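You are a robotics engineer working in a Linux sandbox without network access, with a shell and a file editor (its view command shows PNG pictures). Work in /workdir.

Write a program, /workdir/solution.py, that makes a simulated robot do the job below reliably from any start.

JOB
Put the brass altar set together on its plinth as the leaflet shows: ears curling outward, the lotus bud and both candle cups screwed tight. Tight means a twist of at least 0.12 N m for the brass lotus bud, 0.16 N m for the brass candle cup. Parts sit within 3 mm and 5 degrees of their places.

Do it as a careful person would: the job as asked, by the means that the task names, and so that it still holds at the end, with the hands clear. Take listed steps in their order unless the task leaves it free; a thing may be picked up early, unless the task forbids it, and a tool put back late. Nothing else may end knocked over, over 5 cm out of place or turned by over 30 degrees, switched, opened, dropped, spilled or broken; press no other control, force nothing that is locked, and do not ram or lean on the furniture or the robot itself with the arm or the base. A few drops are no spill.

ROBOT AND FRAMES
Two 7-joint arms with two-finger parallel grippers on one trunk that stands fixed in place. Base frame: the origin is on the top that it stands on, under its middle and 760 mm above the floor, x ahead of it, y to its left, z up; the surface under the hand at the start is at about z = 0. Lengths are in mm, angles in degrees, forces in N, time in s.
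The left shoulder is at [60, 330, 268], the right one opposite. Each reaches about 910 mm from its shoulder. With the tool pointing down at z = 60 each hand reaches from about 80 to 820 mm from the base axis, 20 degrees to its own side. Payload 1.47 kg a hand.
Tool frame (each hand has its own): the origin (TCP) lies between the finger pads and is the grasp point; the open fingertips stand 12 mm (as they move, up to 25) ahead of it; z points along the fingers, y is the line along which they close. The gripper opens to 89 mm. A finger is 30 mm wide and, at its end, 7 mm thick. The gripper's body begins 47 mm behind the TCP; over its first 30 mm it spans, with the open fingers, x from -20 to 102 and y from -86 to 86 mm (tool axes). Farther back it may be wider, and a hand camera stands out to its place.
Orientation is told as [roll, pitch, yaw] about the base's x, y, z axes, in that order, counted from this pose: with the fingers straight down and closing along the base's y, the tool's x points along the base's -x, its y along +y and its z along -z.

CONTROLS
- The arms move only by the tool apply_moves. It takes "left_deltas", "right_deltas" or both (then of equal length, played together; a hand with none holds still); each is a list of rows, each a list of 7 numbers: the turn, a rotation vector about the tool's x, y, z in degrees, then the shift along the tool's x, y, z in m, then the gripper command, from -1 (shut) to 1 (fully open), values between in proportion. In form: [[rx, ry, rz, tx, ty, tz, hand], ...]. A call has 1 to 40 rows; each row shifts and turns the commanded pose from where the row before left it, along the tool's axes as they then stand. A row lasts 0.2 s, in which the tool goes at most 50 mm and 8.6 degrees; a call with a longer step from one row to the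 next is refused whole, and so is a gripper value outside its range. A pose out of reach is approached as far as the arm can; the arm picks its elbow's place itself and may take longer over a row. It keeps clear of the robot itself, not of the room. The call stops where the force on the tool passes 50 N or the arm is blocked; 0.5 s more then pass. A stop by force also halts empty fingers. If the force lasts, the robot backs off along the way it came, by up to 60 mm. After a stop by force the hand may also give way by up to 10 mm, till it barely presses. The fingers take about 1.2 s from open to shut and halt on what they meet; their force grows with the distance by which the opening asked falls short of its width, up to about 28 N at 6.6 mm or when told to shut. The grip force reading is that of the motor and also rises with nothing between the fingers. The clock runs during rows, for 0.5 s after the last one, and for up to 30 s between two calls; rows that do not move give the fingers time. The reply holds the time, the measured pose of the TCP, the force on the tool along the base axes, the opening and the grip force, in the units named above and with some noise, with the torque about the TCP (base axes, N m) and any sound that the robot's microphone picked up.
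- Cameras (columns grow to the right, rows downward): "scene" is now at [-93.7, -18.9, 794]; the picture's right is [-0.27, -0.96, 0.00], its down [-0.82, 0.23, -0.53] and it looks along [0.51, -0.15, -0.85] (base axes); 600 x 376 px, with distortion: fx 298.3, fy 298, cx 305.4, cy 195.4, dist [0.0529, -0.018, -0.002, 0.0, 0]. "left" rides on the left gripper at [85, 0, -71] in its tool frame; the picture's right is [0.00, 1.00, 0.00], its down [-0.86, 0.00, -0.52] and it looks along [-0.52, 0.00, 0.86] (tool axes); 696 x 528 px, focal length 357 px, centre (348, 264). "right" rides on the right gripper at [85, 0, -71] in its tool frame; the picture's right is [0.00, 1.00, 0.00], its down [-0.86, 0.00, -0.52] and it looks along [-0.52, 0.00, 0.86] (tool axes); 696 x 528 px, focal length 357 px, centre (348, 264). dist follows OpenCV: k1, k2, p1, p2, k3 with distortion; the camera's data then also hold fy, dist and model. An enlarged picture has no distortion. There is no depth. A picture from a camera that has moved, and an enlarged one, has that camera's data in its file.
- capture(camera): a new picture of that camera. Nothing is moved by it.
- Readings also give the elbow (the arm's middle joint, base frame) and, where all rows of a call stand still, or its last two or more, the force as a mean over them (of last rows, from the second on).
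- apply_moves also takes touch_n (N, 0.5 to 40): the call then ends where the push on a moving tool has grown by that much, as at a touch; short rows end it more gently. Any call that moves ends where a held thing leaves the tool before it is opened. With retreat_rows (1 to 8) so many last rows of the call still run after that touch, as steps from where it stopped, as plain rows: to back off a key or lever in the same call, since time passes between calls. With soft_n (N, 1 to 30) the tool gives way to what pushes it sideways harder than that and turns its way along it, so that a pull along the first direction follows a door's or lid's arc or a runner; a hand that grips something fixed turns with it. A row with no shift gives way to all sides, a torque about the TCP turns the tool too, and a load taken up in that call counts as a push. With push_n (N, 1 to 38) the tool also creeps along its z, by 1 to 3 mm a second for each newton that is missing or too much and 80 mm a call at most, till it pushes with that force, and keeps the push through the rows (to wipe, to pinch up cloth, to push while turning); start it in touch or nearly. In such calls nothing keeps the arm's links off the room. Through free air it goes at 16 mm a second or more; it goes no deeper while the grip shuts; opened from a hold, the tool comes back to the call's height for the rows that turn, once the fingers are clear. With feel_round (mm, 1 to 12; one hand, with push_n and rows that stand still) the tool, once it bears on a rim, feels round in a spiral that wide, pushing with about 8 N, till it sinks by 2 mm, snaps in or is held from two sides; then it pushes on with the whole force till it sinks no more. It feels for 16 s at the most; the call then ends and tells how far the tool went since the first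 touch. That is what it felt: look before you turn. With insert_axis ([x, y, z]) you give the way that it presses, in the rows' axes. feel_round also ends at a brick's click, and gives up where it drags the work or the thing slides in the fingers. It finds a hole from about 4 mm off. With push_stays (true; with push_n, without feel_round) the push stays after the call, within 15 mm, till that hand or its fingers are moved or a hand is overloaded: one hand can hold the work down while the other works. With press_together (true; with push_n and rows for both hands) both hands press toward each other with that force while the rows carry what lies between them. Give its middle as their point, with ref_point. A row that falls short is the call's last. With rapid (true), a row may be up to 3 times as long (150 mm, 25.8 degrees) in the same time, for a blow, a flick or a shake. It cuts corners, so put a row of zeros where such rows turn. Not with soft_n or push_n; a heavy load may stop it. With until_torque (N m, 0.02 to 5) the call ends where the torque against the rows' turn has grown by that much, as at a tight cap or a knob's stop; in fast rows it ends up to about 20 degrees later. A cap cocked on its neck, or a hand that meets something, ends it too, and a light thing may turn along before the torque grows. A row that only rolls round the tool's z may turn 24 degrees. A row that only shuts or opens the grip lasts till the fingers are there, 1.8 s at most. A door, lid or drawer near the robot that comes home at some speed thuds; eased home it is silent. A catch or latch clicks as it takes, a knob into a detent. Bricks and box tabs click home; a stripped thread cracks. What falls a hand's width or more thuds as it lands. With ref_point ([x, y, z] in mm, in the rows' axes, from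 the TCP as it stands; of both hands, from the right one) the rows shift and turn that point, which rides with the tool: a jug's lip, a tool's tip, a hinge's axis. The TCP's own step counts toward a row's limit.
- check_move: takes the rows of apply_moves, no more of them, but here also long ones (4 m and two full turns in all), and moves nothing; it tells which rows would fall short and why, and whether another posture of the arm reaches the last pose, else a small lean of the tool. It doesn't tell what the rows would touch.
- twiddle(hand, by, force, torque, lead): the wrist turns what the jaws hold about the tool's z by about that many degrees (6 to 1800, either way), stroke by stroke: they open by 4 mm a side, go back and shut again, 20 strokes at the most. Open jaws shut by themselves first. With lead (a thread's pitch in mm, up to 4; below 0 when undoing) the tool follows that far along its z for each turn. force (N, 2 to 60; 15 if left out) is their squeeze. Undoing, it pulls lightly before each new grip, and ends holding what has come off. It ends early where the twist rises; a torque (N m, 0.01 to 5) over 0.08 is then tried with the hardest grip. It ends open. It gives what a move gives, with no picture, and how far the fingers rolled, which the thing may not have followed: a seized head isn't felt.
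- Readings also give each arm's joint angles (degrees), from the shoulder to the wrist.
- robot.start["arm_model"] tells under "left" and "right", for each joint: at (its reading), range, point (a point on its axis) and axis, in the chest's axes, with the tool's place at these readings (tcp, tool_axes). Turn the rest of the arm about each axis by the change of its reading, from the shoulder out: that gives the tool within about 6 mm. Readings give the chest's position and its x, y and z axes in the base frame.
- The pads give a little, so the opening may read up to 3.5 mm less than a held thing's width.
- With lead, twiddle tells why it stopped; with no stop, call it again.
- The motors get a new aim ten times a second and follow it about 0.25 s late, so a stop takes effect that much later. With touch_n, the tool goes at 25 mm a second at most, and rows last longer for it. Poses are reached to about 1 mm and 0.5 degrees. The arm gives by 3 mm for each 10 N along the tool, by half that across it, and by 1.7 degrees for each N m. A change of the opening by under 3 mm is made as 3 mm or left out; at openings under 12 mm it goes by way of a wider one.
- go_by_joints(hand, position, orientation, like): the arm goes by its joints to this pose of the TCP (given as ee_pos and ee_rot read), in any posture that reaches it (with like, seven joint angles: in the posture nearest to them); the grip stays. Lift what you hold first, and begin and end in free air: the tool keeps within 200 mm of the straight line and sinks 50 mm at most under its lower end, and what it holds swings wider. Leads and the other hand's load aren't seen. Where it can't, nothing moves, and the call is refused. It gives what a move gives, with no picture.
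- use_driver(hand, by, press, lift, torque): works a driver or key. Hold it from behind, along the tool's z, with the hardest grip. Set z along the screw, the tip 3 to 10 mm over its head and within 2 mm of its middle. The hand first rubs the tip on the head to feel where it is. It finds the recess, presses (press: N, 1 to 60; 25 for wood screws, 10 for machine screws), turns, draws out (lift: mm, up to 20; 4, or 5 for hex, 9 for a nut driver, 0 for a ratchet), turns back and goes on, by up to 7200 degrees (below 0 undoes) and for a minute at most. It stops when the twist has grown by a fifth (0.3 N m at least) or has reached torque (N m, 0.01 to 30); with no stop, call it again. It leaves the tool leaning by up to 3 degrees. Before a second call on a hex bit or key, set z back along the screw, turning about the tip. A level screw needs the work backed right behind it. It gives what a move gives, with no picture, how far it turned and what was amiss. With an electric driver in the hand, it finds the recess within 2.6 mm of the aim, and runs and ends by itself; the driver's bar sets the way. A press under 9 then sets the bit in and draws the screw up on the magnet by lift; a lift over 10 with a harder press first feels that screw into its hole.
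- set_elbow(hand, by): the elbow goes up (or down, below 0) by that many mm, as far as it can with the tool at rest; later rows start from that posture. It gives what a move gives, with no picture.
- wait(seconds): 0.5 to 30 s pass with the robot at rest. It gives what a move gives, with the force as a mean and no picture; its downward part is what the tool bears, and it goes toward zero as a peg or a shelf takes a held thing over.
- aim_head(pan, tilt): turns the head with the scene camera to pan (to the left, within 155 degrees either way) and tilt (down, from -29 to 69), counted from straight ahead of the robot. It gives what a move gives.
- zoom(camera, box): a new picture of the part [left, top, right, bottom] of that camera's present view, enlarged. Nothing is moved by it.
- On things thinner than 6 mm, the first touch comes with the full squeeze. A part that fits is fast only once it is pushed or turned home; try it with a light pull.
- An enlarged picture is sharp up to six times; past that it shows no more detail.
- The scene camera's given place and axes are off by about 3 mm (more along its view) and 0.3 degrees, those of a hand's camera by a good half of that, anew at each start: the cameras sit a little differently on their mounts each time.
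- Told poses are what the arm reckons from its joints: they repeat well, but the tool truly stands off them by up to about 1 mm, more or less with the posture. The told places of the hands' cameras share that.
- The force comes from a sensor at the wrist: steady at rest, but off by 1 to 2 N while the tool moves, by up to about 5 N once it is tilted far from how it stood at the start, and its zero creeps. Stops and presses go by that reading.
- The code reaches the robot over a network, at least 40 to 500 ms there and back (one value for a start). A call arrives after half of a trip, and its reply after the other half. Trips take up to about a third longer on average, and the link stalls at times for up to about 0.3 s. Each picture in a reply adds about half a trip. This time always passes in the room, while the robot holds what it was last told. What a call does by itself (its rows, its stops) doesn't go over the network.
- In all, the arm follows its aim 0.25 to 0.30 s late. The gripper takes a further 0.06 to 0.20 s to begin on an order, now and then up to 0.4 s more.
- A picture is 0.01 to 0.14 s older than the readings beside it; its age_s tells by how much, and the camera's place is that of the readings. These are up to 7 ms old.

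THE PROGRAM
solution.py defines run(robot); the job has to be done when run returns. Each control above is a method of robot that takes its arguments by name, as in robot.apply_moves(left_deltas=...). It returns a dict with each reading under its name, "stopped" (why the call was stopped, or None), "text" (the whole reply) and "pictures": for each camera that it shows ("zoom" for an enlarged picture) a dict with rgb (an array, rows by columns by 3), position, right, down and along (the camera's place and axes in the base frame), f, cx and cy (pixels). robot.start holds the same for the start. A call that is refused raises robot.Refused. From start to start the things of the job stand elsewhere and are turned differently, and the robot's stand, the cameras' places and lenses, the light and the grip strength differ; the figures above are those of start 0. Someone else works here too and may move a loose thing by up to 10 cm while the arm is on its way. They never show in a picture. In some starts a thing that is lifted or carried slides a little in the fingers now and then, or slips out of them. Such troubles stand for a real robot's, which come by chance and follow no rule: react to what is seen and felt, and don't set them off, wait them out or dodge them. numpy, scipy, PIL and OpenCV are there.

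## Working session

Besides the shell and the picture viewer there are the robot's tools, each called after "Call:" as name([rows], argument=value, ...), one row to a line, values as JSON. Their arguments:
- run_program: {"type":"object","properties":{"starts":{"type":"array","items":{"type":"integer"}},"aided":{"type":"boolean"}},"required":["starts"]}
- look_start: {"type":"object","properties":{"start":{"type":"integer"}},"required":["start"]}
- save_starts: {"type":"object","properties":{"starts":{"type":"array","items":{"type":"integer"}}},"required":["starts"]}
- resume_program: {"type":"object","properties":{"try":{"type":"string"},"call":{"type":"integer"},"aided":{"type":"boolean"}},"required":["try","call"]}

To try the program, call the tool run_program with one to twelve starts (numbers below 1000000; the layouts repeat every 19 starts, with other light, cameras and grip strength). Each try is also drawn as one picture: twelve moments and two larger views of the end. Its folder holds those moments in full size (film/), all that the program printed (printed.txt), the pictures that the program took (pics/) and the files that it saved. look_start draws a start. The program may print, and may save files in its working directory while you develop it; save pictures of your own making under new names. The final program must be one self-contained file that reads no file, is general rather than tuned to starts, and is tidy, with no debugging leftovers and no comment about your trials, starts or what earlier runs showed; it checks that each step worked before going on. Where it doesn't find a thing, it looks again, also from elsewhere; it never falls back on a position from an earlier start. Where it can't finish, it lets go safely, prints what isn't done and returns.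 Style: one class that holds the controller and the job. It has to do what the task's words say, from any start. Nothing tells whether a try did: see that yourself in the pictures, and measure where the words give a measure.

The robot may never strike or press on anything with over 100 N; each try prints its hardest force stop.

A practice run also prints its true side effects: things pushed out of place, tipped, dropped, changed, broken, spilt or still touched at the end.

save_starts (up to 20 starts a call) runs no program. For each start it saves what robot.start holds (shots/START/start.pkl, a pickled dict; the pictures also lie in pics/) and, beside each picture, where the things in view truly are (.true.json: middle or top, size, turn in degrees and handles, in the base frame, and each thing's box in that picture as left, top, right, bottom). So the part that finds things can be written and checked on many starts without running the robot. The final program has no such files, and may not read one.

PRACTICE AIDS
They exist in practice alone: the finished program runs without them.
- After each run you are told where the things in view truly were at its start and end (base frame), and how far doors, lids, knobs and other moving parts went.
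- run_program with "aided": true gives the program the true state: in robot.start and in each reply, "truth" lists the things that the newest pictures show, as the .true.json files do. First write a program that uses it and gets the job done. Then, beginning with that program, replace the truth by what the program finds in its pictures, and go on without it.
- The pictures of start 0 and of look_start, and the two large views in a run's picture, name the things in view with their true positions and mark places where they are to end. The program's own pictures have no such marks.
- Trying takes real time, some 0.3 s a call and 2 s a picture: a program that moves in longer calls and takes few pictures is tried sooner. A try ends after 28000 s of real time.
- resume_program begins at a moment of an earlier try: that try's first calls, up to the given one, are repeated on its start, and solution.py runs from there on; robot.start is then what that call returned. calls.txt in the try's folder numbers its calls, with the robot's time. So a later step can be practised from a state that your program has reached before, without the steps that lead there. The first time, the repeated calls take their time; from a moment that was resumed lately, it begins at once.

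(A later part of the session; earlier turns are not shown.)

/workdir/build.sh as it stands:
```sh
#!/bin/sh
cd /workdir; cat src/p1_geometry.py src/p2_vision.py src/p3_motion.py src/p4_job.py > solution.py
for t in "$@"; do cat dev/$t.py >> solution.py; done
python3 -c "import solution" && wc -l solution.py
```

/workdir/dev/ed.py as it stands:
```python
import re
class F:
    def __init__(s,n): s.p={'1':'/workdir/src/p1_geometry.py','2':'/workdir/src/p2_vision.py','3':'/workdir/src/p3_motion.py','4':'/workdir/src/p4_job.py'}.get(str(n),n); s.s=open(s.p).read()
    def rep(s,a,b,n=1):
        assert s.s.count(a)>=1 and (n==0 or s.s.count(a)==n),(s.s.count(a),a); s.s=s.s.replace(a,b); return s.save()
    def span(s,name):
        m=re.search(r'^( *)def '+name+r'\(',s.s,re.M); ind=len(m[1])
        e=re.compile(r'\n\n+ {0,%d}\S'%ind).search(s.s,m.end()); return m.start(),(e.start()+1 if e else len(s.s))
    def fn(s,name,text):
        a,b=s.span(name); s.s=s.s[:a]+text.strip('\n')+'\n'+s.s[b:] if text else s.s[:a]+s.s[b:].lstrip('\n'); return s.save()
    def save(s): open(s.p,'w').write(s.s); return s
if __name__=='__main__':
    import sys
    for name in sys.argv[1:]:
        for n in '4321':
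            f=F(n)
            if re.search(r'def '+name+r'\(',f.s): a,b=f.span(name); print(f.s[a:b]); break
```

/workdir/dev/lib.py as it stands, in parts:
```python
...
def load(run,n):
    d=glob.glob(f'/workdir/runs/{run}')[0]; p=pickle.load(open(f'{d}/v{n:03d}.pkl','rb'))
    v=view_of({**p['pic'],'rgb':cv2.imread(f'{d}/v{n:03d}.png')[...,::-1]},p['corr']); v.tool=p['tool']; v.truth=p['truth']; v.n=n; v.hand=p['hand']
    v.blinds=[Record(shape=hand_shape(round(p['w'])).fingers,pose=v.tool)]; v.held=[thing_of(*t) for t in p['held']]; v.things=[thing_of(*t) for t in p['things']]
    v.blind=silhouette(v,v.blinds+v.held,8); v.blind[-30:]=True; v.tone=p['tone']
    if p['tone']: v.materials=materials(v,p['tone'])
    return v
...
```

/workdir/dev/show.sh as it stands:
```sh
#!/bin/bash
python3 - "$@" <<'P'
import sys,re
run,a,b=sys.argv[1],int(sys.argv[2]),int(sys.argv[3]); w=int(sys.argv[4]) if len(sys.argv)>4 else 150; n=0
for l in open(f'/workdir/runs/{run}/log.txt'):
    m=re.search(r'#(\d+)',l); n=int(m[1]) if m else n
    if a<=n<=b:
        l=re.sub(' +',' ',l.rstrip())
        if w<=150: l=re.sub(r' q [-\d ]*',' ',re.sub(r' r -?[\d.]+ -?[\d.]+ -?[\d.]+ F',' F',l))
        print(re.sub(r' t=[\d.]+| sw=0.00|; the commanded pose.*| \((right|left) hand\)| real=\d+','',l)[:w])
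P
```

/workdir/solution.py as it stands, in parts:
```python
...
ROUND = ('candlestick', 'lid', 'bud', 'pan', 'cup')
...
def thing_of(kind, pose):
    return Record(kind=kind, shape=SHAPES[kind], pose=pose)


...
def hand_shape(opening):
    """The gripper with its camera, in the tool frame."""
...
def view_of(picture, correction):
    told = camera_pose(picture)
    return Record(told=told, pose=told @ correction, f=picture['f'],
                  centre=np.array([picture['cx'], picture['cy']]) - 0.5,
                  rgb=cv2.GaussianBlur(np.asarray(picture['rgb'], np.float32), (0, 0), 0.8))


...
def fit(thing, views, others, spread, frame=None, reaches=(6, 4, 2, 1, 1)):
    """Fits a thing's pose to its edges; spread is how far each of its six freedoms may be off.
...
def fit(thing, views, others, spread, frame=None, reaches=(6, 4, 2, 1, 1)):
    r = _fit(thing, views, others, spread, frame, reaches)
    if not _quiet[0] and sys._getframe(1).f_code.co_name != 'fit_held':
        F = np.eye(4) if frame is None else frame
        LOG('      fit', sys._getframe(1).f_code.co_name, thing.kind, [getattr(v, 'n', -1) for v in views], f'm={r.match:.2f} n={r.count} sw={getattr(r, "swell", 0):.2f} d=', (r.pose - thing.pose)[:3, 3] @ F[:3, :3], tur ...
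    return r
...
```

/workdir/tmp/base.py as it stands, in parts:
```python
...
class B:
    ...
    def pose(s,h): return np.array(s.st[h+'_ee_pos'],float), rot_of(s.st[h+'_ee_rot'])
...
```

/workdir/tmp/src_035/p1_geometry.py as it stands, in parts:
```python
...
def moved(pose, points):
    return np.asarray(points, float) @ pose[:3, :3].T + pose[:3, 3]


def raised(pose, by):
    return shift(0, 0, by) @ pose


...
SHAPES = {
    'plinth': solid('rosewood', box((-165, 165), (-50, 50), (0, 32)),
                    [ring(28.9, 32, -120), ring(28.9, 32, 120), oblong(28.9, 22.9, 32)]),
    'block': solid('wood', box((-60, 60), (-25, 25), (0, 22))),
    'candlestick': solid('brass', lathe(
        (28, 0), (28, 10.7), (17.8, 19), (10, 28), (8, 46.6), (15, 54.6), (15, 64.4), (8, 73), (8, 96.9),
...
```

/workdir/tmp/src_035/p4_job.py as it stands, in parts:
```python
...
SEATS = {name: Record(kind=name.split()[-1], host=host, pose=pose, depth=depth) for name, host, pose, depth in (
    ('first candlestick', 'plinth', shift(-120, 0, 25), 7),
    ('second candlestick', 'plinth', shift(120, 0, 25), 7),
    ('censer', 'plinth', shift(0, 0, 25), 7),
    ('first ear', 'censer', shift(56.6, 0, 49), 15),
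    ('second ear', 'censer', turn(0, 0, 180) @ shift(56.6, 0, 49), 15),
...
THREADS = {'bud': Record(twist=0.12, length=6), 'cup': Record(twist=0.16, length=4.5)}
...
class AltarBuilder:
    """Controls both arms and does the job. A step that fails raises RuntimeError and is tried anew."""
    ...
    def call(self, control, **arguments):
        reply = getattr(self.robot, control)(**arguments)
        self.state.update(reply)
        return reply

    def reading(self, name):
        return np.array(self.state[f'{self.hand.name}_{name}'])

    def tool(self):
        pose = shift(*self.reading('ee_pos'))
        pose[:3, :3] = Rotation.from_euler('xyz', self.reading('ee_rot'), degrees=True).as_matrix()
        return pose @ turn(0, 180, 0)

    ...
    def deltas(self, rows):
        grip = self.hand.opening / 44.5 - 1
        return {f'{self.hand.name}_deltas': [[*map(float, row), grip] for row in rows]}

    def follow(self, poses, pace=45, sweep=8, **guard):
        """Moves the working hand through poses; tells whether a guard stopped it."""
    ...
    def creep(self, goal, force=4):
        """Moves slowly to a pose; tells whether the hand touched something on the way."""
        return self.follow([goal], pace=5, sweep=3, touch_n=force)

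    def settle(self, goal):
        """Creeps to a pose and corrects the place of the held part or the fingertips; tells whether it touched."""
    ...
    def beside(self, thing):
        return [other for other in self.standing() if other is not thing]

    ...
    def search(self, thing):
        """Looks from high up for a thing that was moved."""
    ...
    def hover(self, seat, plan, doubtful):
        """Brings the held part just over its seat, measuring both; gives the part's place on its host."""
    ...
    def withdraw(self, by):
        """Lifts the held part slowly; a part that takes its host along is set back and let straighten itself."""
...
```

View /workdir/runs/035_start89/film.png

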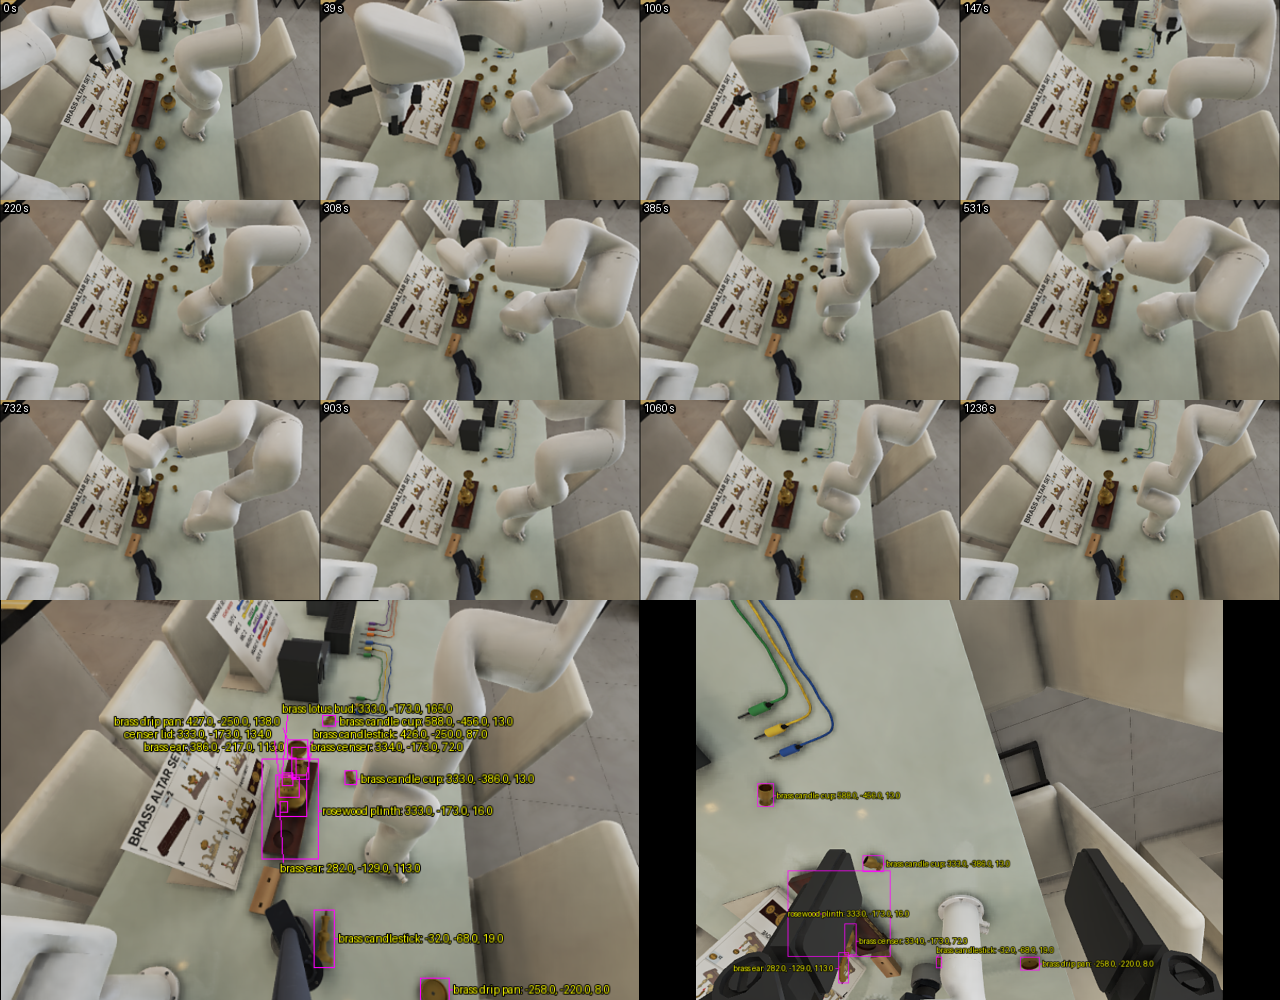

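```bash
cd /workdir && cat > dev/press.py <<'E'

def run(robot):
    d = AltarBuilder.__new__(AltarBuilder); vars(d).update(pickle.load(open('/workdir/runs/035_start89/survey_470.pkl', 'rb'))); d.robot = robot; d.state = dict(robot.start)
    d.hand.opening = 0; d.held = None
    def show(tag):
        t = d.call('capture', camera='right')['truth']
        print(tag, d.reading('ee_pos'), d.reading('wrist_force'), d.reading('opening'), [(x['name'].split()[-1], x['centre'], x['tilt']) for x in t if norm(np.subtract(x['centre'][:2], (242, -96))) < 50])
    show('start')
    print(d.creep(raised(d.tool(), -25), 3.5)); show('first')
    for depth in 6, 6, 6, 8, 10, 10:
        print(d.creep(raised(d.tool(), -depth), 6)); show(depth)
    for i in range(6):
        d.follow([raised(d.tool(), -1.5)], pace=1); show('push')
E
./build.sh tail press
```

```text
1859 solution.py
```

Call:
resume_program(try="035_start89", call=464, aided=true)

```text
start 89: the program ran to its end; ended at 874 s after 27 calls; force stops 0; side effects: al pan1 is still touched; picture: runs/036_start89/film.png
truly, at the start (base frame, mm): rosewood plinth middle [333.0, -173.0, 16.0], turned -40.0 degrees; brass censer middle [251.0, -278.0, 47.0], turned -41.0 degrees; brass ear middle [121.0, 27.0, 44.0], turned -44.0 degrees; brass ear middle [168.0, -18.0, 44.0], turned -44.0 degrees; brass candlestick middle [74.0, -119.0, 62.0], turned -56.0 degrees; brass drip pan middle [473.0, -347.0, 8.0], turned -36.0 degrees; brass candlestick middle [332.0, -521.0, 62.0], turned 155.0 degrees; brass drip pan middle [486.0, -473.0, 8.0], turned -114.0 degrees; brass candle cup middle [333.0, -386.0, 13.0], turned 76.0 degrees; brass candle cup middle [588.0, -456.0, 13.0], turned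 7.0 degrees; altar set leaflet middle [410.0, 24.0, 133.0], turned -38.0 degrees; blue plug middle [575.0, -567.0, 7.0], turned -40.0 degrees; yellow plug middle [606.0, -593.0, 7.0], turned -40.0 degrees; green plug middle [637.0, -618.0, 7.0], turned -40.0 degrees; slotted block middle [141.0, 7.0, 11.0], turned -44.0 degrees; left party speaker middle [781.0, -455.0, 87.0], turned -40.0 degrees
truly, at the end (base frame, mm): rosewood plinth middle [333.0, -173.0, 16.0], turned -40.0 degrees; brass censer middle [334.0, -173.0, 72.0], turned -40.0 degrees; brass ear middle [282.0, -129.0, 113.0], turned 140.0 degrees; censer lid middle [333.0, -173.0, 134.0], turned 93.0 degrees; brass drip pan middle [427.0, -250.0, 138.0], turned -16.0 degrees; brass candlestick middle [243.0, -95.0, 87.0], turned 159.0 degrees; brass drip pan middle [244.0, -95.0, 138.0], turned 132.0 degrees; brass lotus bud middle [333.0, -173.0, 165.0], turned 25.0 degrees; brass candle cup middle [588.0, -456.0, 13.0], turned 7.0 degrees; slotted block middle [141.0, 7.0, 11.0], turned -43.0 degrees; altar set leaflet middle [410.0, 24.0, 133.0], turned -38.0 degrees
start [243.5 -95.2 177.5] [ 0.   0.1 -1.1] 58.7 [('candlestick', [242.0, -96.0, 87.0], 0), ('pan', [242.0, -95.0, 159.0], 1)]
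True
first [244.4 -95.7 155.7] [-0.9 -0.8  0.6] 58.7 [('candlestick', [242.0, -96.0, 87.0], 0), ('pan', [243.0, -96.0, 138.0], 0)]
True
6 [244.5 -95.7 155.8] [-0.7 -1.   0.7] 58.7 [('candlestick', [242.0, -96.0, 87.0], 0), ('pan', [243.0, -96.0, 138.0], 0)]
True
6 [244.5 -95.5 155.8] [-1.3 -0.4  0.3] 58.7 [('candlestick', [242.0, -96.0, 87.0], 0), ('pan', [243.0, -95.0, 138.0], 0)]
True
6 [244.6 -95.5 155.8] [-1.1 -0.3  0.4] 58.7 [('candlestick', [242.0, -96.0, 87.0], 0), ('pan', [243.0, -95.0, 138.0], 0)]
True
8 [244.7 -95.4 155.7] [-0.7 -0.9  0.3] 58.7 [('candlestick', [242.0, -96.0, 87.0], 0), ('pan', [243.0, -95.0, 138.0], 1)]
True
10 [244.8 -95.3 155.8] [-0.8 -1.   0.4] 58.7 [('candlestick', [243.0, -96.0, 87.0], 0), ('pan', [244.0, -95.0, 138.0], 1)]
True
10 [244.9 -95.2 155.7] [-0.4 -0.7 -0.2] 58.7 [('candlestick', [243.0, -96.0, 87.0], 0), ('pan', [244.0, -95.0, 138.0], 1)]
push [244.7 -95.3 155.7] [-0.8 -0.9  2.3] 58.7 [('candlestick', [243.0, -96.0, 87.0], 0), ('pan', [244.0, -95.0, 138.0], 1)]
push [245.  -95.1 155.7] [-1.2 -1.4  4.9] 58.7 [('candlestick', [243.0, -95.0, 87.0], 0), ('pan', [244.0, -95.0, 138.0], 1)]
push [244.9 -95.2 155.6] [-2.1 -1.5  9.1] 58.7 [('candlestick', [243.0, -95.0, 87.0], 0), ('pan', [244.0, -95.0, 138.0], 0)]
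push [244.9 -95.2 155.6] [-2.6 -2.  11.7] 58.7 [('candlestick', [243.0, -95.0, 87.0], 0), ('pan', [244.0, -95.0, 138.0], 0)]
push [245.  -95.1 155.6] [-3.2 -2.6 14.1] 58.7 [('candlestick', [243.0, -95.0, 87.0], 0), ('pan', [244.0, -95.0, 138.0], 0)]
push [245.5 -95.  153.9] [-3.4 -2.8 14. ] 58.4 [('candlestick', [243.0, -95.0, 87.0], 0), ('pan', [244.0, -95.0, 138.0], 0)]
```

```bash
cd /workdir && python3 - <<'E'
import sys; sys.path.insert(0,'dev')
from ed import F
f=F(4)
f.fn('insert','''
    def insert(self, name, plan):
        """Puts the held part into its seat, feeling for it if need be, and checks by touch that it is down."""
        seat, thing = SEATS[name], self.held.thing
        host, rest = self.built[seat.host], THREADS[thing.kind].length if thing.kind in THREADS else 0
        entered, down = rest + 0.6 * (seat.depth - rest), rest + max(2, (seat.depth - rest) / 3)

        def height():
            return (self.tool() @ self.held.local - host.pose @ seat.pose)[2, 3]

        def press(force):
            return self.follow([raised(self.tool(), min(rest - height(), 0) - 6)], pace=1.5, touch_n=force)

        for attempt in range(5):
            place = self.hover(seat, plan, attempt > 0)
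            touched = self.settle(raised(host.pose @ place @ inv(self.held.local), seat.depth + 3)) or press(3.5)
            if attempt and entered < height() < seat.depth + 3:
                self.call('apply_moves', **self.deltas([[0] * 6] * 3), push_n=5, feel_round=1 + attempt,
                          insert_axis=(-self.tool()[2, :3]).tolist())
            if rest + 0.8 < height() < entered:
                touched = press(7)
            if touched and height() < down:
                self.built[name], thing.host, thing.pose, self.held = thing, host, host.pose @ place, None
                return
            self.withdraw(max(seat.depth - height(), 2))
        raise RuntimeError(f'the {thing.kind} does not go into its seat')
''')
E
./build.sh tail; python3 dev/ed.py insert | head -5;  for s in 74 82 83 84 85 86 87 88; do python3 dev/sum.py runs/035_start$s | cut -c1-170; done
```

```text
1849 solution.py
    def insert(self, name, plan):
        """Puts the held part into its seat, feeling for it if need be, and checks by touch that it is down."""
        seat, thing = SEATS[name], self.held.thing
        host, rest = self.built[seat.host], THREADS[thing.kind].length if thing.kind in THREADS else 0
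        entered, down = rest + 0.6 * (seat.depth - rest), rest + max(2, (seat.depth - rest) / 3)
== runs/035_start74
 [ #None] >survey 0 real=0
 [first ear #158]  HELD ear 39 d [0.66 0.37 7.72] 0.9 None
 [lid #204]  #204 t=376.7 apply15 r p 273.6 -327.4 81.1 F -0.1 0.4 0.3 Tz 0.03 w 11.2 g 1 q 9 -5 -2 150 -7 69 -7 STOP 5 (right hand): the held thing left the tool
 [lid #205]  !! set_down the lid slipped out of the fingers
 [lid #205]  !! mount the lid slipped out of the fingers
 [lid #208] >survey 1 real=489
 [bud #307]  HELD bud 71 d [-7.14 0.37 5.54] -2.7 None
 [second pan #443]  fit reach_for pan [83] m=0.00 n=259 sw=0.00 d= [0. 0. 0.] [-0. 0. -0.]
 [second pan #446]  identify pan -> pan [84] m=0.00 n=260 sw=0.00 tilt=0 mid [ 404.19 -348.26 7.5 ] was [ 404.19 -348.26 7.59]
 [second pan #446] >search pan real=1031
 [second pan #460]  fit measure candlestick [88] m=0.91 n=118 sw=0.00 d= [4.03 0.38 0.93] [-0.17 0.26 -0. ]
 twists [0.1, 0.2, 0.12, 0.28, 0.16, 0.28] 23
== runs/035_start82
 [ #None] >survey 0 real=0
 [second ear #175]  HELD ear 44 d [0.62 0.03 5.32] 0.8 None
 [lid #194]  identify pan -> pan [47] m=0.50 n=277 sw=0.00 tilt=0 mid [ 277.01 -229.38 7.55] was [ 278. -228. 7.5]
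 [lid #194] >search pan real=548
 [first cup #463]  #463 t=1005.3 apply3 push_n=5 feel_round=2 r p 424.6 -591.5 193.9 F -0.9 -0.1 2.3 Tz 0.01 w 25.7 g 27 q 50 39 -98 122 42 71 70 the right tool went sinc
 [first cup #476]  #476 t=1040.8 apply3 push_n=5 feel_round=3 r p 427.4 -596.1 193.8 F -2.5 1.1 4.4 Tz 0.01 w 25.7 g 28 q 48 39 -97 121 42 71 71 the right tool went since
 twists [0.1, 0.24, 0.13, 0.3, 0.05, 0.14, 0.29] 23
== runs/035_start83
 [ #None] >survey 0 real=0
 [bud #277]  HELD bud 62 d [-2.83 -0.2 4.08] 0.7 None
 twists [0.08, 0.24, 0.15, 0.26, 0.19, 0.25] 23
== runs/035_start84
 [ #None] >survey 0 real=0
 twists [0.1, 0.21, 0.09, 0.26, 0.09, 0.26] 23
== runs/035_start85
 [ #None] >survey 0 real=0
 [first ear #124]  fit reach_for ear [34] m=0.46 n=70 sw=0.00 d= [ 0.99 -1.15 -0.03] [-0. 0.01 0.07]
 [lid #178]  fit reach_for lid [44] m=0.00 n=204 sw=0.00 d= [0. 0. 0.] [ 0. -0. -0.]
 [lid #181]  identify lid -> pan [45] m=0.00 n=253 sw=0.00 tilt=0 mid [ 205.66 -329.16 7.5 ] was [ 205.66 -329.16 22.38]
 [lid #181] >search lid real=456
 twists [0.05, 0.07, 0.17, 0.13, 0.27, 0.13, 0.27] 24
== runs/035_start86
 [ #None] >survey 0 real=0
 twists [0.1, 0.21, 0.16, 0.28, 0.15, 0.33] 23
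== runs/035_start87
 [ #None] >survey 0 real=0
 [second cup #574]  fit inspect censer [83, 84] m=0.54 n=408 sw=0.00 d= [ 1.16 0.53 -0.05] [ 0.06 0.03 -1.21]
 twists [0.05, 0.19, 0.16, 0.27, 0.1, 0.27] 23
== runs/035_start88
 [ #None] >survey 0 real=0
 [first candlestick #73]  HELD candlestick 24 d [-0.23 -0.72 3.38] -0.1 None
 [first candlestick #88]  HELD candlestick 27 d [-0.29 1.06 10.8 ] -0.1 None
 [censer #132]  fit reach_for censer [35] m=0.00 n=265 sw=0.00 d= [0. 0. 0.] [-0. -0. -0.]
 [censer #135]  identify censer -> censer [36] m=0.04 n=320 sw=0.00 tilt=0 mid [ 274.24 -200.67 46.44] was [ 275.88 -207.38 46.42]
 [censer #135] >search censer real=362
 [censer #166]  HELD censer 44 d [-0.07 0.07 5.73] -0.0 None
 [lid #284]  #284 t=537.4 apply3 push_n=5 feel_round=2 r p 360.5 -110.1 149.0 F 0.9 0.9 2.5 Tz 0.04 w 56.0 g 24 q 20 -13 16 144 5 48 31 the right tool went since the firs
 [lid #290]  !! examine the lid slipped in the fingers
 [lid #290]  !! hover the lid slipped in the fingers
 [lid #290]  !! insert the lid slipped in the fingers
 [lid #290]  !! mount the lid slipped in the fingers
 [lid #298] >survey 1 real=729
 [lid #324] >look_at_seat lid real=775
 [lid #328]  fit look_at_seat lid [78] m=0.44 n=124 sw=0.00 d= [-1.32 7.95 -9.51] [ 0.85 -0.9 -0.01]
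 [second cup #714]  HELD cup 122 d [0.1 0.02 3.99] 0.2 None
 twists [0.05, 0.05, 0.11, 0.22, 0.16, 0.25, 0.15, 0.25] 24
```

```bash
cd /workdir && dev/show.sh 035_start82 436 490 165 | grep -v "look \|^>" | sed 's/ r -\?[0-9.]* -\?[0-9.]* / y/; s/ Tz [-0-9.]*//; s/ g [0-9]*//'
```

```text
 fit measure candlestick [81] m=0.91 n=34 d= [-0.11 -0.1 0.61] [0. 0. 0.] at [ 426.07 -590.39 26.12]
 held cup 82 d [ 0.05 0.16 -0.06] 0.1 None
 #438 apply4 r p 425.6 -591.1 231.9 y41.5 F -0.6 0.5 -1.3 w 25.7 q 51 40 -103 118 40 77 72
 #439 apply6 touch_n=4 r p 425.4 -591.6 207.6 y41.0 F -0.5 0.6 -1.0 w 25.7 q 50 40 -100 120 42 74 71
 fit measure candlestick [83] m=0.93 n=46 d= [-0.32 -0.14 0.59] [0. 0. 0.] at [ 425.75 -590.53 26.7 ]
 fit measure candlestick [81, 83] m=0.90 n=80 d= [-0.14 -0.05 0.39] [0.01 0.01 0. ] at [ 425.92 -590.44 26.51]
 #441 apply3 touch_n=4 r p 425.2 -591.0 199.4 y41.6 F -0.6 0.4 -0.9 w 25.7 q 50 40 -99 121 42 73 71
 #442 apply2 touch_n=4 r p 425.2 -591.1 199.4 y41.6 F -0.7 0.4 -0.8 w 25.7 q 50 40 -99 121 42 73 70
 #443 apply2 touch_n=4 r p 425.2 -591.1 199.4 y41.6 F -0.6 0.3 -0.9 w 25.7 q 50 40 -99 121 42 73 70
 #444 apply2 touch_n=4 r p 425.2 -591.1 199.4 y41.6 F -0.6 0.3 -0.9 w 25.7 q 50 40 -99 121 42 73 70
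 #445 apply2 touch_n=4 r p 425.8 -592.2 199.3 y41.6 F -0.3 0.5 -0.8 w 25.7 q 49 40 -99 121 42 73 70
 #446 apply5 touch_n=3.5 r p 424.9 -592.8 194.3 y41.6 F -1.3 0.7 -0.2 w 25.7 q 49 40 -98 121 43 72 70 STOP 4: touch
 #447 apply3 r p 425.8 -591.3 196.6 y41.6 F -0.6 0.4 -1.4 w 25.7 q 49 40 -99 121 43 72 70
 #448 apply4 r p 424.7 -593.3 201.2 y41.6 F -0.5 0.7 -1.5 w 25.7 q 49 40 -99 121 42 73 70
 #449 apply2 r p 424.8 -593.2 201.9 y41.6 F -0.5 0.7 -1.5 w 25.7 q 49 40 -99 121 42 73 70
 #450 apply3 r p 424.9 -592.6 231.9 y41.6 F -0.5 0.5 -1.7 w 25.7 q 51 39 -103 118 40 77 72
 #451 apply6 r p 425.2 -591.3 262.9 y45.1 F -0.5 0.6 -1.6 w 25.7 q 52 38 -106 114 37 80 70
 fit measure candlestick [84] m=0.89 n=35 d= [-0.11 0. 0.3 ] [ 0. 0. -0.] at [ 425.81 -590.44 26.81]
 held cup 85 d [-0.1 0.02 -0.12] 0.1 None
 #454 apply4 r p 424.9 -591.1 232.2 y41.6 F -0.4 0.8 -1.2 w 25.7 q 51 40 -103 118 40 77 72
 #455 apply6 touch_n=4 r p 425.3 -591.8 208.2 y41.2 F -0.7 0.4 -1.3 w 25.7 q 50 40 -101 121 42 73 71
 fit measure candlestick [86] m=0.94 n=47 d= [-0.33 -0.27 -0.13] [0. 0. 0.] at [ 425.48 -590.71 26.67]
 fit measure candlestick [84, 86] m=0.85 n=82 d= [-0.21 -0.18 -0.22] [0. 0.01 0. ] at [ 425.6 -590.62 26.58]
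 #457 apply3 touch_n=4 r p 424.3 -591.6 198.9 y41.7 F -0.7 0.6 -1.6 w 25.7 q 50 40 -99 122 42 72 70
 #458 apply2 touch_n=4 r p 424.4 -591.6 199.1 y41.7 F -0.5 0.7 -1.2 w 25.7 q 50 40 -99 121 42 72 70
 #459 apply2 touch_n=4 r p 425.3 -592.0 199.6 y41.7 F -0.9 0.6 -1.2 w 25.7 q 50 40 -99 121 42 72 70
 #460 apply2 touch_n=4 r p 425.1 -592.0 199.2 y41.7 F -0.9 0.5 -1.2 w 25.7 q 50 40 -99 121 42 72 70
 #461 apply2 touch_n=4 r p 424.2 -591.4 199.0 y41.7 F -0.5 0.6 -1.4 w 25.7 q 50 40 -99 121 42 72 70
 #462 apply5 touch_n=3.5 r p 424.7 -591.9 194.1 y41.7 F -0.9 0.5 -0.2 w 25.7 q 50 40 -98 122 43 72 70 STOP 3: touch
 #463 apply3 push_n=5 feel_round=2 r p 424.6 -591.5 193.9 y42.5 F -0.9 -0.1 2.3 w 25.7 q 50 39 -98 122 42 71 70 the right tool went since the 
 #464 apply3 r p 424.4 -591.4 194.5 y41.5 F -0.7 0.5 -1.7 w 25.7 q 50 40 -99 122 42 71 71
 #465 apply4 r p 424.8 -591.6 200.5 y42.6 F -0.6 0.7 -1.7 w 25.7 q 50 39 -99 121 41 72 70
 #466 apply2 r p 425.1 -591.3 202.3 y42.6 F -0.8 0.7 -1.8 w 25.7 q 50 39 -99 121 41 72 70
 #467 apply3 r p 424.6 -591.0 232.3 y42.6 F -0.3 0.2 -1.5 w 25.7 q 52 39 -103 118 39 76 71
 #468 apply6 r p 425.1 -591.1 262.5 y44.7 F -0.3 0.2 -1.7 w 25.7 q 53 38 -106 115 37 80 70
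 fit measure candlestick [87] m=0.94 n=34 d= [0.47 0.13 0.26] [ 0. -0. -0.] at [ 426.07 -590.49 26.84]
 held cup 88 d [-0.16 0.01 -0.1 ] -0.1 None
 #471 apply4 r p 424.6 -591.8 231.6 y41.8 F -0.3 0.5 -1.5 w 25.7 q 52 39 -103 118 39 76 72
 #472 apply6 touch_n=4 r p 425.5 -591.2 208.3 y41.4 F -0.8 0.2 -1.3 w 25.7 q 50 39 -100 121 41 73 71
 fit measure candlestick [89] m=0.96 n=46 d= [-0.05 -0.12 -0.05] [0. 0.01 0. ] at [ 426.02 -590.61 26.79]
 fit measure candlestick [87, 89] m=0.95 n=81 d= [-0.08 -0.11 0.01] [-0. 0. 0.] at [ 425.99 -590.6 26.85]
 #474 apply3 touch_n=4 r p 424.9 -591.7 199.3 y41.4 F -0.5 0.5 -1.4 w 25.7 q 50 39 -99 121 42 72 71
 #475 apply5 touch_n=3.5 r p 425.2 -592.3 193.7 y41.4 F -0.4 0.9 0.2 w 25.7 q 50 39 -98 122 42 71 71 STOP 3: touch
 #476 apply3 push_n=5 feel_round=3 r p 427.4 -596.1 193.8 y41.3 F -2.5 1.1 4.4 w 25.7 q 48 39 -97 121 42 71 71 the right tool went since the f
 #477 apply3 r p 427.0 -595.9 194.3 y41.4 F -0.6 0.5 -1.4 w 25.7 q 48 39 -97 121 42 71 71
 #478 apply4 r p 427.9 -596.3 200.3 y41.4 F -0.8 0.3 -1.5 w 25.7 q 48 38 -98 120 41 72 72
 #479 apply3 r p 428.0 -596.0 202.2 y41.4 F -1.0 0.6 -2.0 w 25.7 q 48 38 -98 120 41 72 72
 #480 apply3 r p 427.5 -595.8 230.7 y40.9 F -0.3 0.5 -1.5 w 25.7 q 49 38 -101 117 39 76 73
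 #481 apply6 r p 425.6 -591.1 264.4 y45.0 F -0.3 0.3 -1.5 w 25.7 q 53 37 -106 114 36 80 71
 fit measure candlestick [90] m=0.88 n=34 d= [ 0.28 -0.28 0.35] [-0. -0. -0.] at [ 426.28 -590.88 27.2 ]
 held cup 91 d [-0.26 -0. -0.11] -0.1 None
 #484 apply4 r p 425.2 -591.9 230.7 y41.7 F -0.7 0.4 -1.5 w 25.7 q 52 39 -103 118 39 76 72
 #485 apply6 touch_n=4 r p 425.4 -591.7 209.3 y41.3 F -0.4 0.5 -1.3 w 25.7 q 51 39 -100 121 41 72 72
 fit measure candlestick [92] m=1.00 n=46 d= [ 0.07 0.09 -0.42] [0.01 0.01 0. ] at [ 426.35 -590.8 26.78]
 fit measure candlestick [90, 92] m=0.96 n=79 d= [ 0.07 0.06 -0.35] [0.01 0.01 0. ] at [ 426.34 -590.82 26.85]
 #487 apply4 touch_n=4 r p 425.3 -592.6 198.8 y41.8 F -0.8 0.4 -1.2 w 25.7 q 50 39 -99 121 41 71 71
 #488 apply2 touch_n=4 r p 425.5 -592.5 198.9 y41.8 F -0.7 0.5 -1.4 w 25.7 q 50 39 -99 121 41 71 71
 #489 apply2 touch_n=4 r p 425.5 -592.5 198.9 y41.8 F -0.8 0.4 -1.3 w 25.7 q 50 39 -99 121 41 71 71
 #490 apply2 touch_n=4 r p 425.5 -592.6 198.9 y41.8 F -0.8 0.7 -1.3 w 25.7 q 50 39 -99 121 41 71 71
```

```bash
cd /workdir && dev/show.sh 035_start88 258 290 150 | grep -v "^>" | sed 's/ Tz [-0-9.]*//'
```

```text
 #258 apply7 r p 296.8 -496.4 53.3 F -0.2 0.2 -1.7 w 57.3 g 27 
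 #259 apply3 r p 296.8 -496.4 82.3 F -0.2 0.1 -1.5 w 57.3 g 27 
 #260 apply31 r p 361.0 -109.2 215.8 F -0.1 -0.1 -1.6 w 56.8 g 26 
 look 61 #261
 fit measure censer [61] m=0.73 n=254 d= [ 0.24 -0.3 -0.25] [-0.01 0.02 0.32] at [ 360.25 -109.03 25.25]
 look 62 #262
 held lid 62 d [0. 0. 0.] -0.0 None
 #263 apply6 r p 361.1 -109.0 205.2 F -0.1 -0.1 -1.5 w 56.8 g 25 
 #264 apply10 touch_n=4 r p 360.2 -108.9 160.0 F -0.2 0.0 -1.4 w 56.8 g 26 
 look 63 #265
 fit measure censer [63] m=0.86 n=208 d= [0.05 0.04 0.38] [-0.02 -0. -0.21] at [ 360.3 -108.99 25.63]
 fit measure censer [61, 63] m=0.78 n=468 d= [0.01 0.01 0.17] [-0.02 0.01 -0.12] at [ 360.26 -109.02 25.41]
 #266 apply3 touch_n=4 r p 359.7 -109.3 151.8 F -0.3 0.1 -1.5 w 56.8 g 26 
 #267 apply2 touch_n=4 r p 361.2 -108.5 151.4 F -0.2 0.1 -1.4 w 56.8 g 25 
 #268 apply2 touch_n=4 r p 360.8 -109.6 151.8 F -0.1 0.0 -1.6 w 56.8 g 25 
 #269 apply2 touch_n=4 r p 360.3 -108.3 151.4 F -0.1 0.1 -1.6 w 56.8 g 25 
 #270 apply2 touch_n=4 r p 361.4 -108.5 151.9 F -0.1 0.3 -1.5 w 56.8 g 26 
 #271 apply4 touch_n=3.5 r p 360.8 -108.7 146.2 F 0.2 0.3 -1.5 w 56.8 g 26 STOP 3: touch
 #272 apply3 r p 360.4 -109.2 149.0 F -0.1 0.0 -1.4 w 56.8 g 26 
 #273 apply3 r p 361.0 -108.3 152.3 F -0.2 0.0 -1.4 w 56.8 g 26 
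 #274 apply3 r p 360.7 -109.0 154.7 F -0.3 0.0 -1.6 w 56.8 g 25 
 #275 apply4 r p 360.8 -109.0 205.7 F 0.1 0.2 -1.5 w 56.8 g 26 
 #276 apply6 r p 360.4 -108.8 215.7 F 0.0 -0.1 -1.4 w 56.8 g 25 
 look 64 #277
 fit measure censer [64] m=0.74 n=260 d= [-0.14 0.15 -0.02] [-0.01 0.02 0.09] at [ 360.11 -108.86 25.4 ]
 look 65 #278
 held lid 65 d [-0.23 -0.01 1.76] -0.3 None
 #279 apply9 r p 360.5 -108.8 207.6 F -0.1 0.2 -1.4 w 56.0 g 24 
 #280 apply11 touch_n=4 r p 360.8 -108.7 162.4 F 0.0 0.1 -1.6 w 56.0 g 24 
 look 66 #281
 fit measure censer [66] m=0.89 n=204 d= [ 0.06 -0.05 0.38] [-0. -0.03 -0.23] at [ 360.17 -108.91 25.77]
 fit measure censer [64, 66] m=0.79 n=470 d= [ 0.01 -0.03 0.19] [-0.02 0.01 -0.07] at [ 360.12 -108.9 25.59]
 #282 apply3 touch_n=4 r p 360.5 -109.1 153.2 F -0.1 0.1 -1.5 w 56.0 g 24 
 #283 apply4 touch_n=3.5 r p 361.2 -108.5 149.3 F -0.1 0.0 -0.2 w 56.0 g 24 STOP 3: touch
 #284 apply3 push_n=5 feel_round=2 r p 360.5 -110.1 149.0 F 0.9 0.9 2.5 w 56.0 g 24 the right tool went since the first touch: [-0.3, -1.4, -0
 #285 apply3 r p 359.5 -110.5 150.5 F -0.3 2.1 -2.1 w 56.0 g 24 
 #286 apply4 r p 360.5 -110.0 155.4 F 0.1 0.2 -1.5 w 56.0 g 24 
 #287 apply2 r p 360.6 -110.2 156.9 F -0.2 -0.1 -1.6 w 56.0 g 24 
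 #288 apply4 r p 360.8 -110.1 207.7 F -0.2 0.2 -1.6 w 56.0 g 24 
 #289 apply9 r p 360.2 -109.3 217.7 F -0.2 0.0 -1.4 w 52.4 g 25 
 #290 apply6 r p 360.1 -109.4 217.6 F -0.4 0.0 -1.5 w 52.4 g 25 
 !! examine the lid slipped in the fingers
 !! hover the lid slipped in the fingers
 !! insert the lid slipped in the fingers
 !! mount the lid slipped in the fingers
```

```bash
cd /workdir && cat > dev/bias.py <<'E'
import sys,re,glob,pickle,numpy as np
sys.path.insert(0,'/workdir'); from solution import *
np.set_printoptions(precision=2,suppress=True)
out={}
for d in sum([glob.glob(a) for a in sys.argv[1:]],[]):
    for l in open(d+'/log.txt'):
        m=re.search(r'fit measure (\w+) \[(\d+), (\d+)\].* at \[(.*)\]',l)
        if not m: continue
        v=pickle.load(open(f'{d}/v{int(m[3]):03d}.pkl','rb'))
        if not v['held'] or not v['truth']: continue
        k,hp=v['held'][0]; host=np.array([float(x) for x in m[4].split()])
        if k not in('cup','pan','bud','lid'): continue
        he=moved(hp,SHAPES[k].middle)
        near=lambda kind,p:min((np.array(t['centre']) for t in v['truth'] if t['name'].endswith(kind)),key=lambda c:norm(c-p),default=None)
        a,b=near(k,he),near(m[1],host)
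        if a is None or b is None: continue
        R=v['tool'][:3,:3]; host=host+(0,0,SHAPES[m[1]].middle[2])
        if norm(a-he)<4: out.setdefault(k,[]).append(np.r_[((a-he)-(b-host))@R,(a-he)@R,(b-host)@R])
for k,e in out.items():
    e=np.array(e); print(k,len(e),'mean',e.mean(0),'sd',e.std(0),'corr',np.corrcoef(e[:,0],e[:,8])[0,1].round(2), np.polyfit(e[:,8],e[:,0],1))
E
python3 dev/bias.py 'runs/025_*' 'runs/024_*' 'runs/023_*' 'runs/022_*'; for k in candlestick censer ear lid bud pan cup; do echo $k $(cat runs/0{25,31,35}_*/log.txt | grep -c ">hover $k False") $(cat runs/0{25,31,35}_*/log.txt | grep -c ">hover $k True"); done
```

```text
lid 20 mean [ 0.12  0.12  0.44  0.29  0.15  0.12  0.17  0.03 -0.32] sd [0.53 0.41 0.65 0.58 0.42 0.66 0.58 0.38 0.28] corr -0.16 [-0.31  0.03]
bud 20 mean [ 0.31  0.13  0.63  0.34  0.03  0.07  0.03 -0.1  -0.56] sd [0.66 0.3  0.42 0.74 0.38 0.44 0.45 0.41 0.34] corr 0.3 [0.59 0.64]
pan 38 mean [ 0.51  0.08  0.3   0.55  0.01  0.19  0.04 -0.06 -0.12] sd [0.51 0.44 0.52 0.41 0.53 0.39 0.51 0.58 0.38] corr 0.16 [0.22 0.53]
cup 45 mean [ 0.34  0.06 -0.44  0.17  0.06  0.3  -0.17 -0.    0.74] sd [0.58 0.48 0.67 0.55 0.43 0.53 0.6  0.51 0.39] corr 0.45 [ 0.68 -0.16]
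candlestick 59 4
censer 29 4
ear 58 3
lid 30 2
bud 30 4
pan 60 0
cup 57 19
```

```bash
cd /workdir && sed -n '/def load/,/^def [a-z]*(/p' dev/lib.py | head -20; cat > dev/bias2.py <<'E'
import sys,re,glob,pickle,numpy as np
sys.path.insert(0,'/workdir'); from solution import *
import solution; fit=solution._fit
np.set_printoptions(precision=2,suppress=True)
def ld(d,n):
    v=pickle.load(open(f'{d}/v{n:03d}.pkl','rb')); pic=dict(v['pic'],rgb=cv2.imread(f'{d}/v{n:03d}.png')[...,::-1])
    w=view_of(pic,v['corr']); w.tone=v['tone']; w.tool=v['tool']; w.blinds=[Record(shape=hand_shape(round(v['w'])).fingers,pose=w.tool)]; w.held=[thing_of(*h) for h in v['held']]; w.raw=v; return w
out={}
for d in sum([glob.glob(a) for a in sys.argv[1:]],[]):
    for l in open(d+'/log.txt'):
        m=re.search(r'fit measure (\w+) \[(\d+), (\d+)\].* at \[(.*)\]',l)
        if not m: continue
        v=pickle.load(open(f'{d}/v{int(m[3]):03d}.pkl','rb'))
        if not v['held'] or not v['truth']: continue
        k,hp=v['held'][0]; host=np.array([float(x) for x in m[4].split()])
        if k not in('cup','pan','bud','lid'): continue
        he=moved(hp,SHAPES[k].middle)
        near=lambda kind,p:min((np.array(t['centre']) for t in v['truth'] if t['name'].endswith(kind)),key=lambda c:norm(c-p),default=None)
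        a,b=near(k,he),near(m[1],host); R=v['tool'][:3,:3]
        if norm(a-he)>4: continue
        views=[ld(d,int(m[2])),ld(d,int(m[3]))]; things=[thing_of(*t) for t in v['things']]
        h=min((t for t in things if t.kind==m[1]),key=lambda t:norm(t.pose[:3,3]-host)); oth=[t for t in things if t is not h]
        pz=[t for t in things if t.kind=='plinth'][0].pose[2,3]; nom={'candlestick':25,'censer':25,'lid':111}[m[1]]
        row=[(((a-he)-(b-host))@R)[0]]
        for z,s in (nom,.01),(nom+pz,.01),(nom,.06),(nom+pz,.06),(nom,.5):
            h.pose=h.pose.copy(); h.pose[2,3]=z
            p=fit(h,views,oth,(4,4,s,.1,.1,.01 if h.kind in ROUND else 3)).pose
            row.append((((a-he)-(b-moved(p,h.shape.middle)))@R)[0])
        out.setdefault(k,[]).append(row+[p[2,3]-nom,pz])
for k,e in out.items():
    e=np.array(e); print(k,len(e),'mean',e.mean(0),'sd',e.std(0))
E
python3 dev/bias2.py 'runs/025_*' 'runs/024_*' 'runs/023_*' 'runs/022_*'
```

```text
def load(run,n):
    d=glob.glob(f'/workdir/runs/{run}')[0]; p=pickle.load(open(f'{d}/v{n:03d}.pkl','rb'))
    v=view_of({**p['pic'],'rgb':cv2.imread(f'{d}/v{n:03d}.png')[...,::-1]},p['corr']); v.tool=p['tool']; v.truth=p['truth']; v.n=n; v.hand=p['hand']
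    v.blinds=[Record(shape=hand_shape(round(p['w'])).fingers,pose=v.tool)]; v.held=[thing_of(*t) for t in p['held']]; v.things=[thing_of(*t) for t in p['things']]
    v.blind=silhouette(v,v.blinds+v.held,8); v.blind[-30:]=True; v.tone=p['tone']
    if p['tone']: v.materials=materials(v,p['tone'])
    return v
def draw(v,things,others=None,reach=1):
lid 20 mean [ 0.2   0.09  0.01  0.1   0.02  0.17  0.31 -0.24] sd [0.5  0.55 0.52 0.55 0.52 0.53 0.26 0.21]
bud 20 mean [ 0.38  0.23  0.08  0.23  0.09  0.32  0.15 -0.27] sd [0.67 0.63 0.66 0.63 0.66 0.66 0.32 0.21]
pan 38 mean [ 0.68  0.59  0.53  0.59  0.54  0.67  0.39 -0.23] sd [0.54 0.5  0.51 0.5  0.51 0.51 0.37 0.24]
cup 45 mean [ 0.64  0.1   0.02  0.11  0.03  0.47  0.94 -0.24] sd [0.83 0.52 0.5  0.52 0.5  0.57 0.33 0.23]
```

```bash
cd /workdir && python3 - <<'E'
import sys; sys.path.insert(0,'dev')
from ed import F
f=F(4)
f.rep("""            yaw = 0.01 if thing.kind in ROUND else 3
            result = Record(kind=thing.kind, **vars(fit(thing, views, self.beside(thing), (4, 4, 0.5, 0.1, 0.1, yaw))))
""","""            spread = 4, 4, 0.02 if thing.host else 0.5, 0.1, 0.1, 0.01 if thing.kind in ROUND else 3
            result = Record(kind=thing.kind, **vars(fit(thing, views, self.beside(thing), spread)))
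""")
E
./build.sh tail; rm -rf tmp/src_037; cp -r src tmp/src_037
```

```text
1849 solution.py
```

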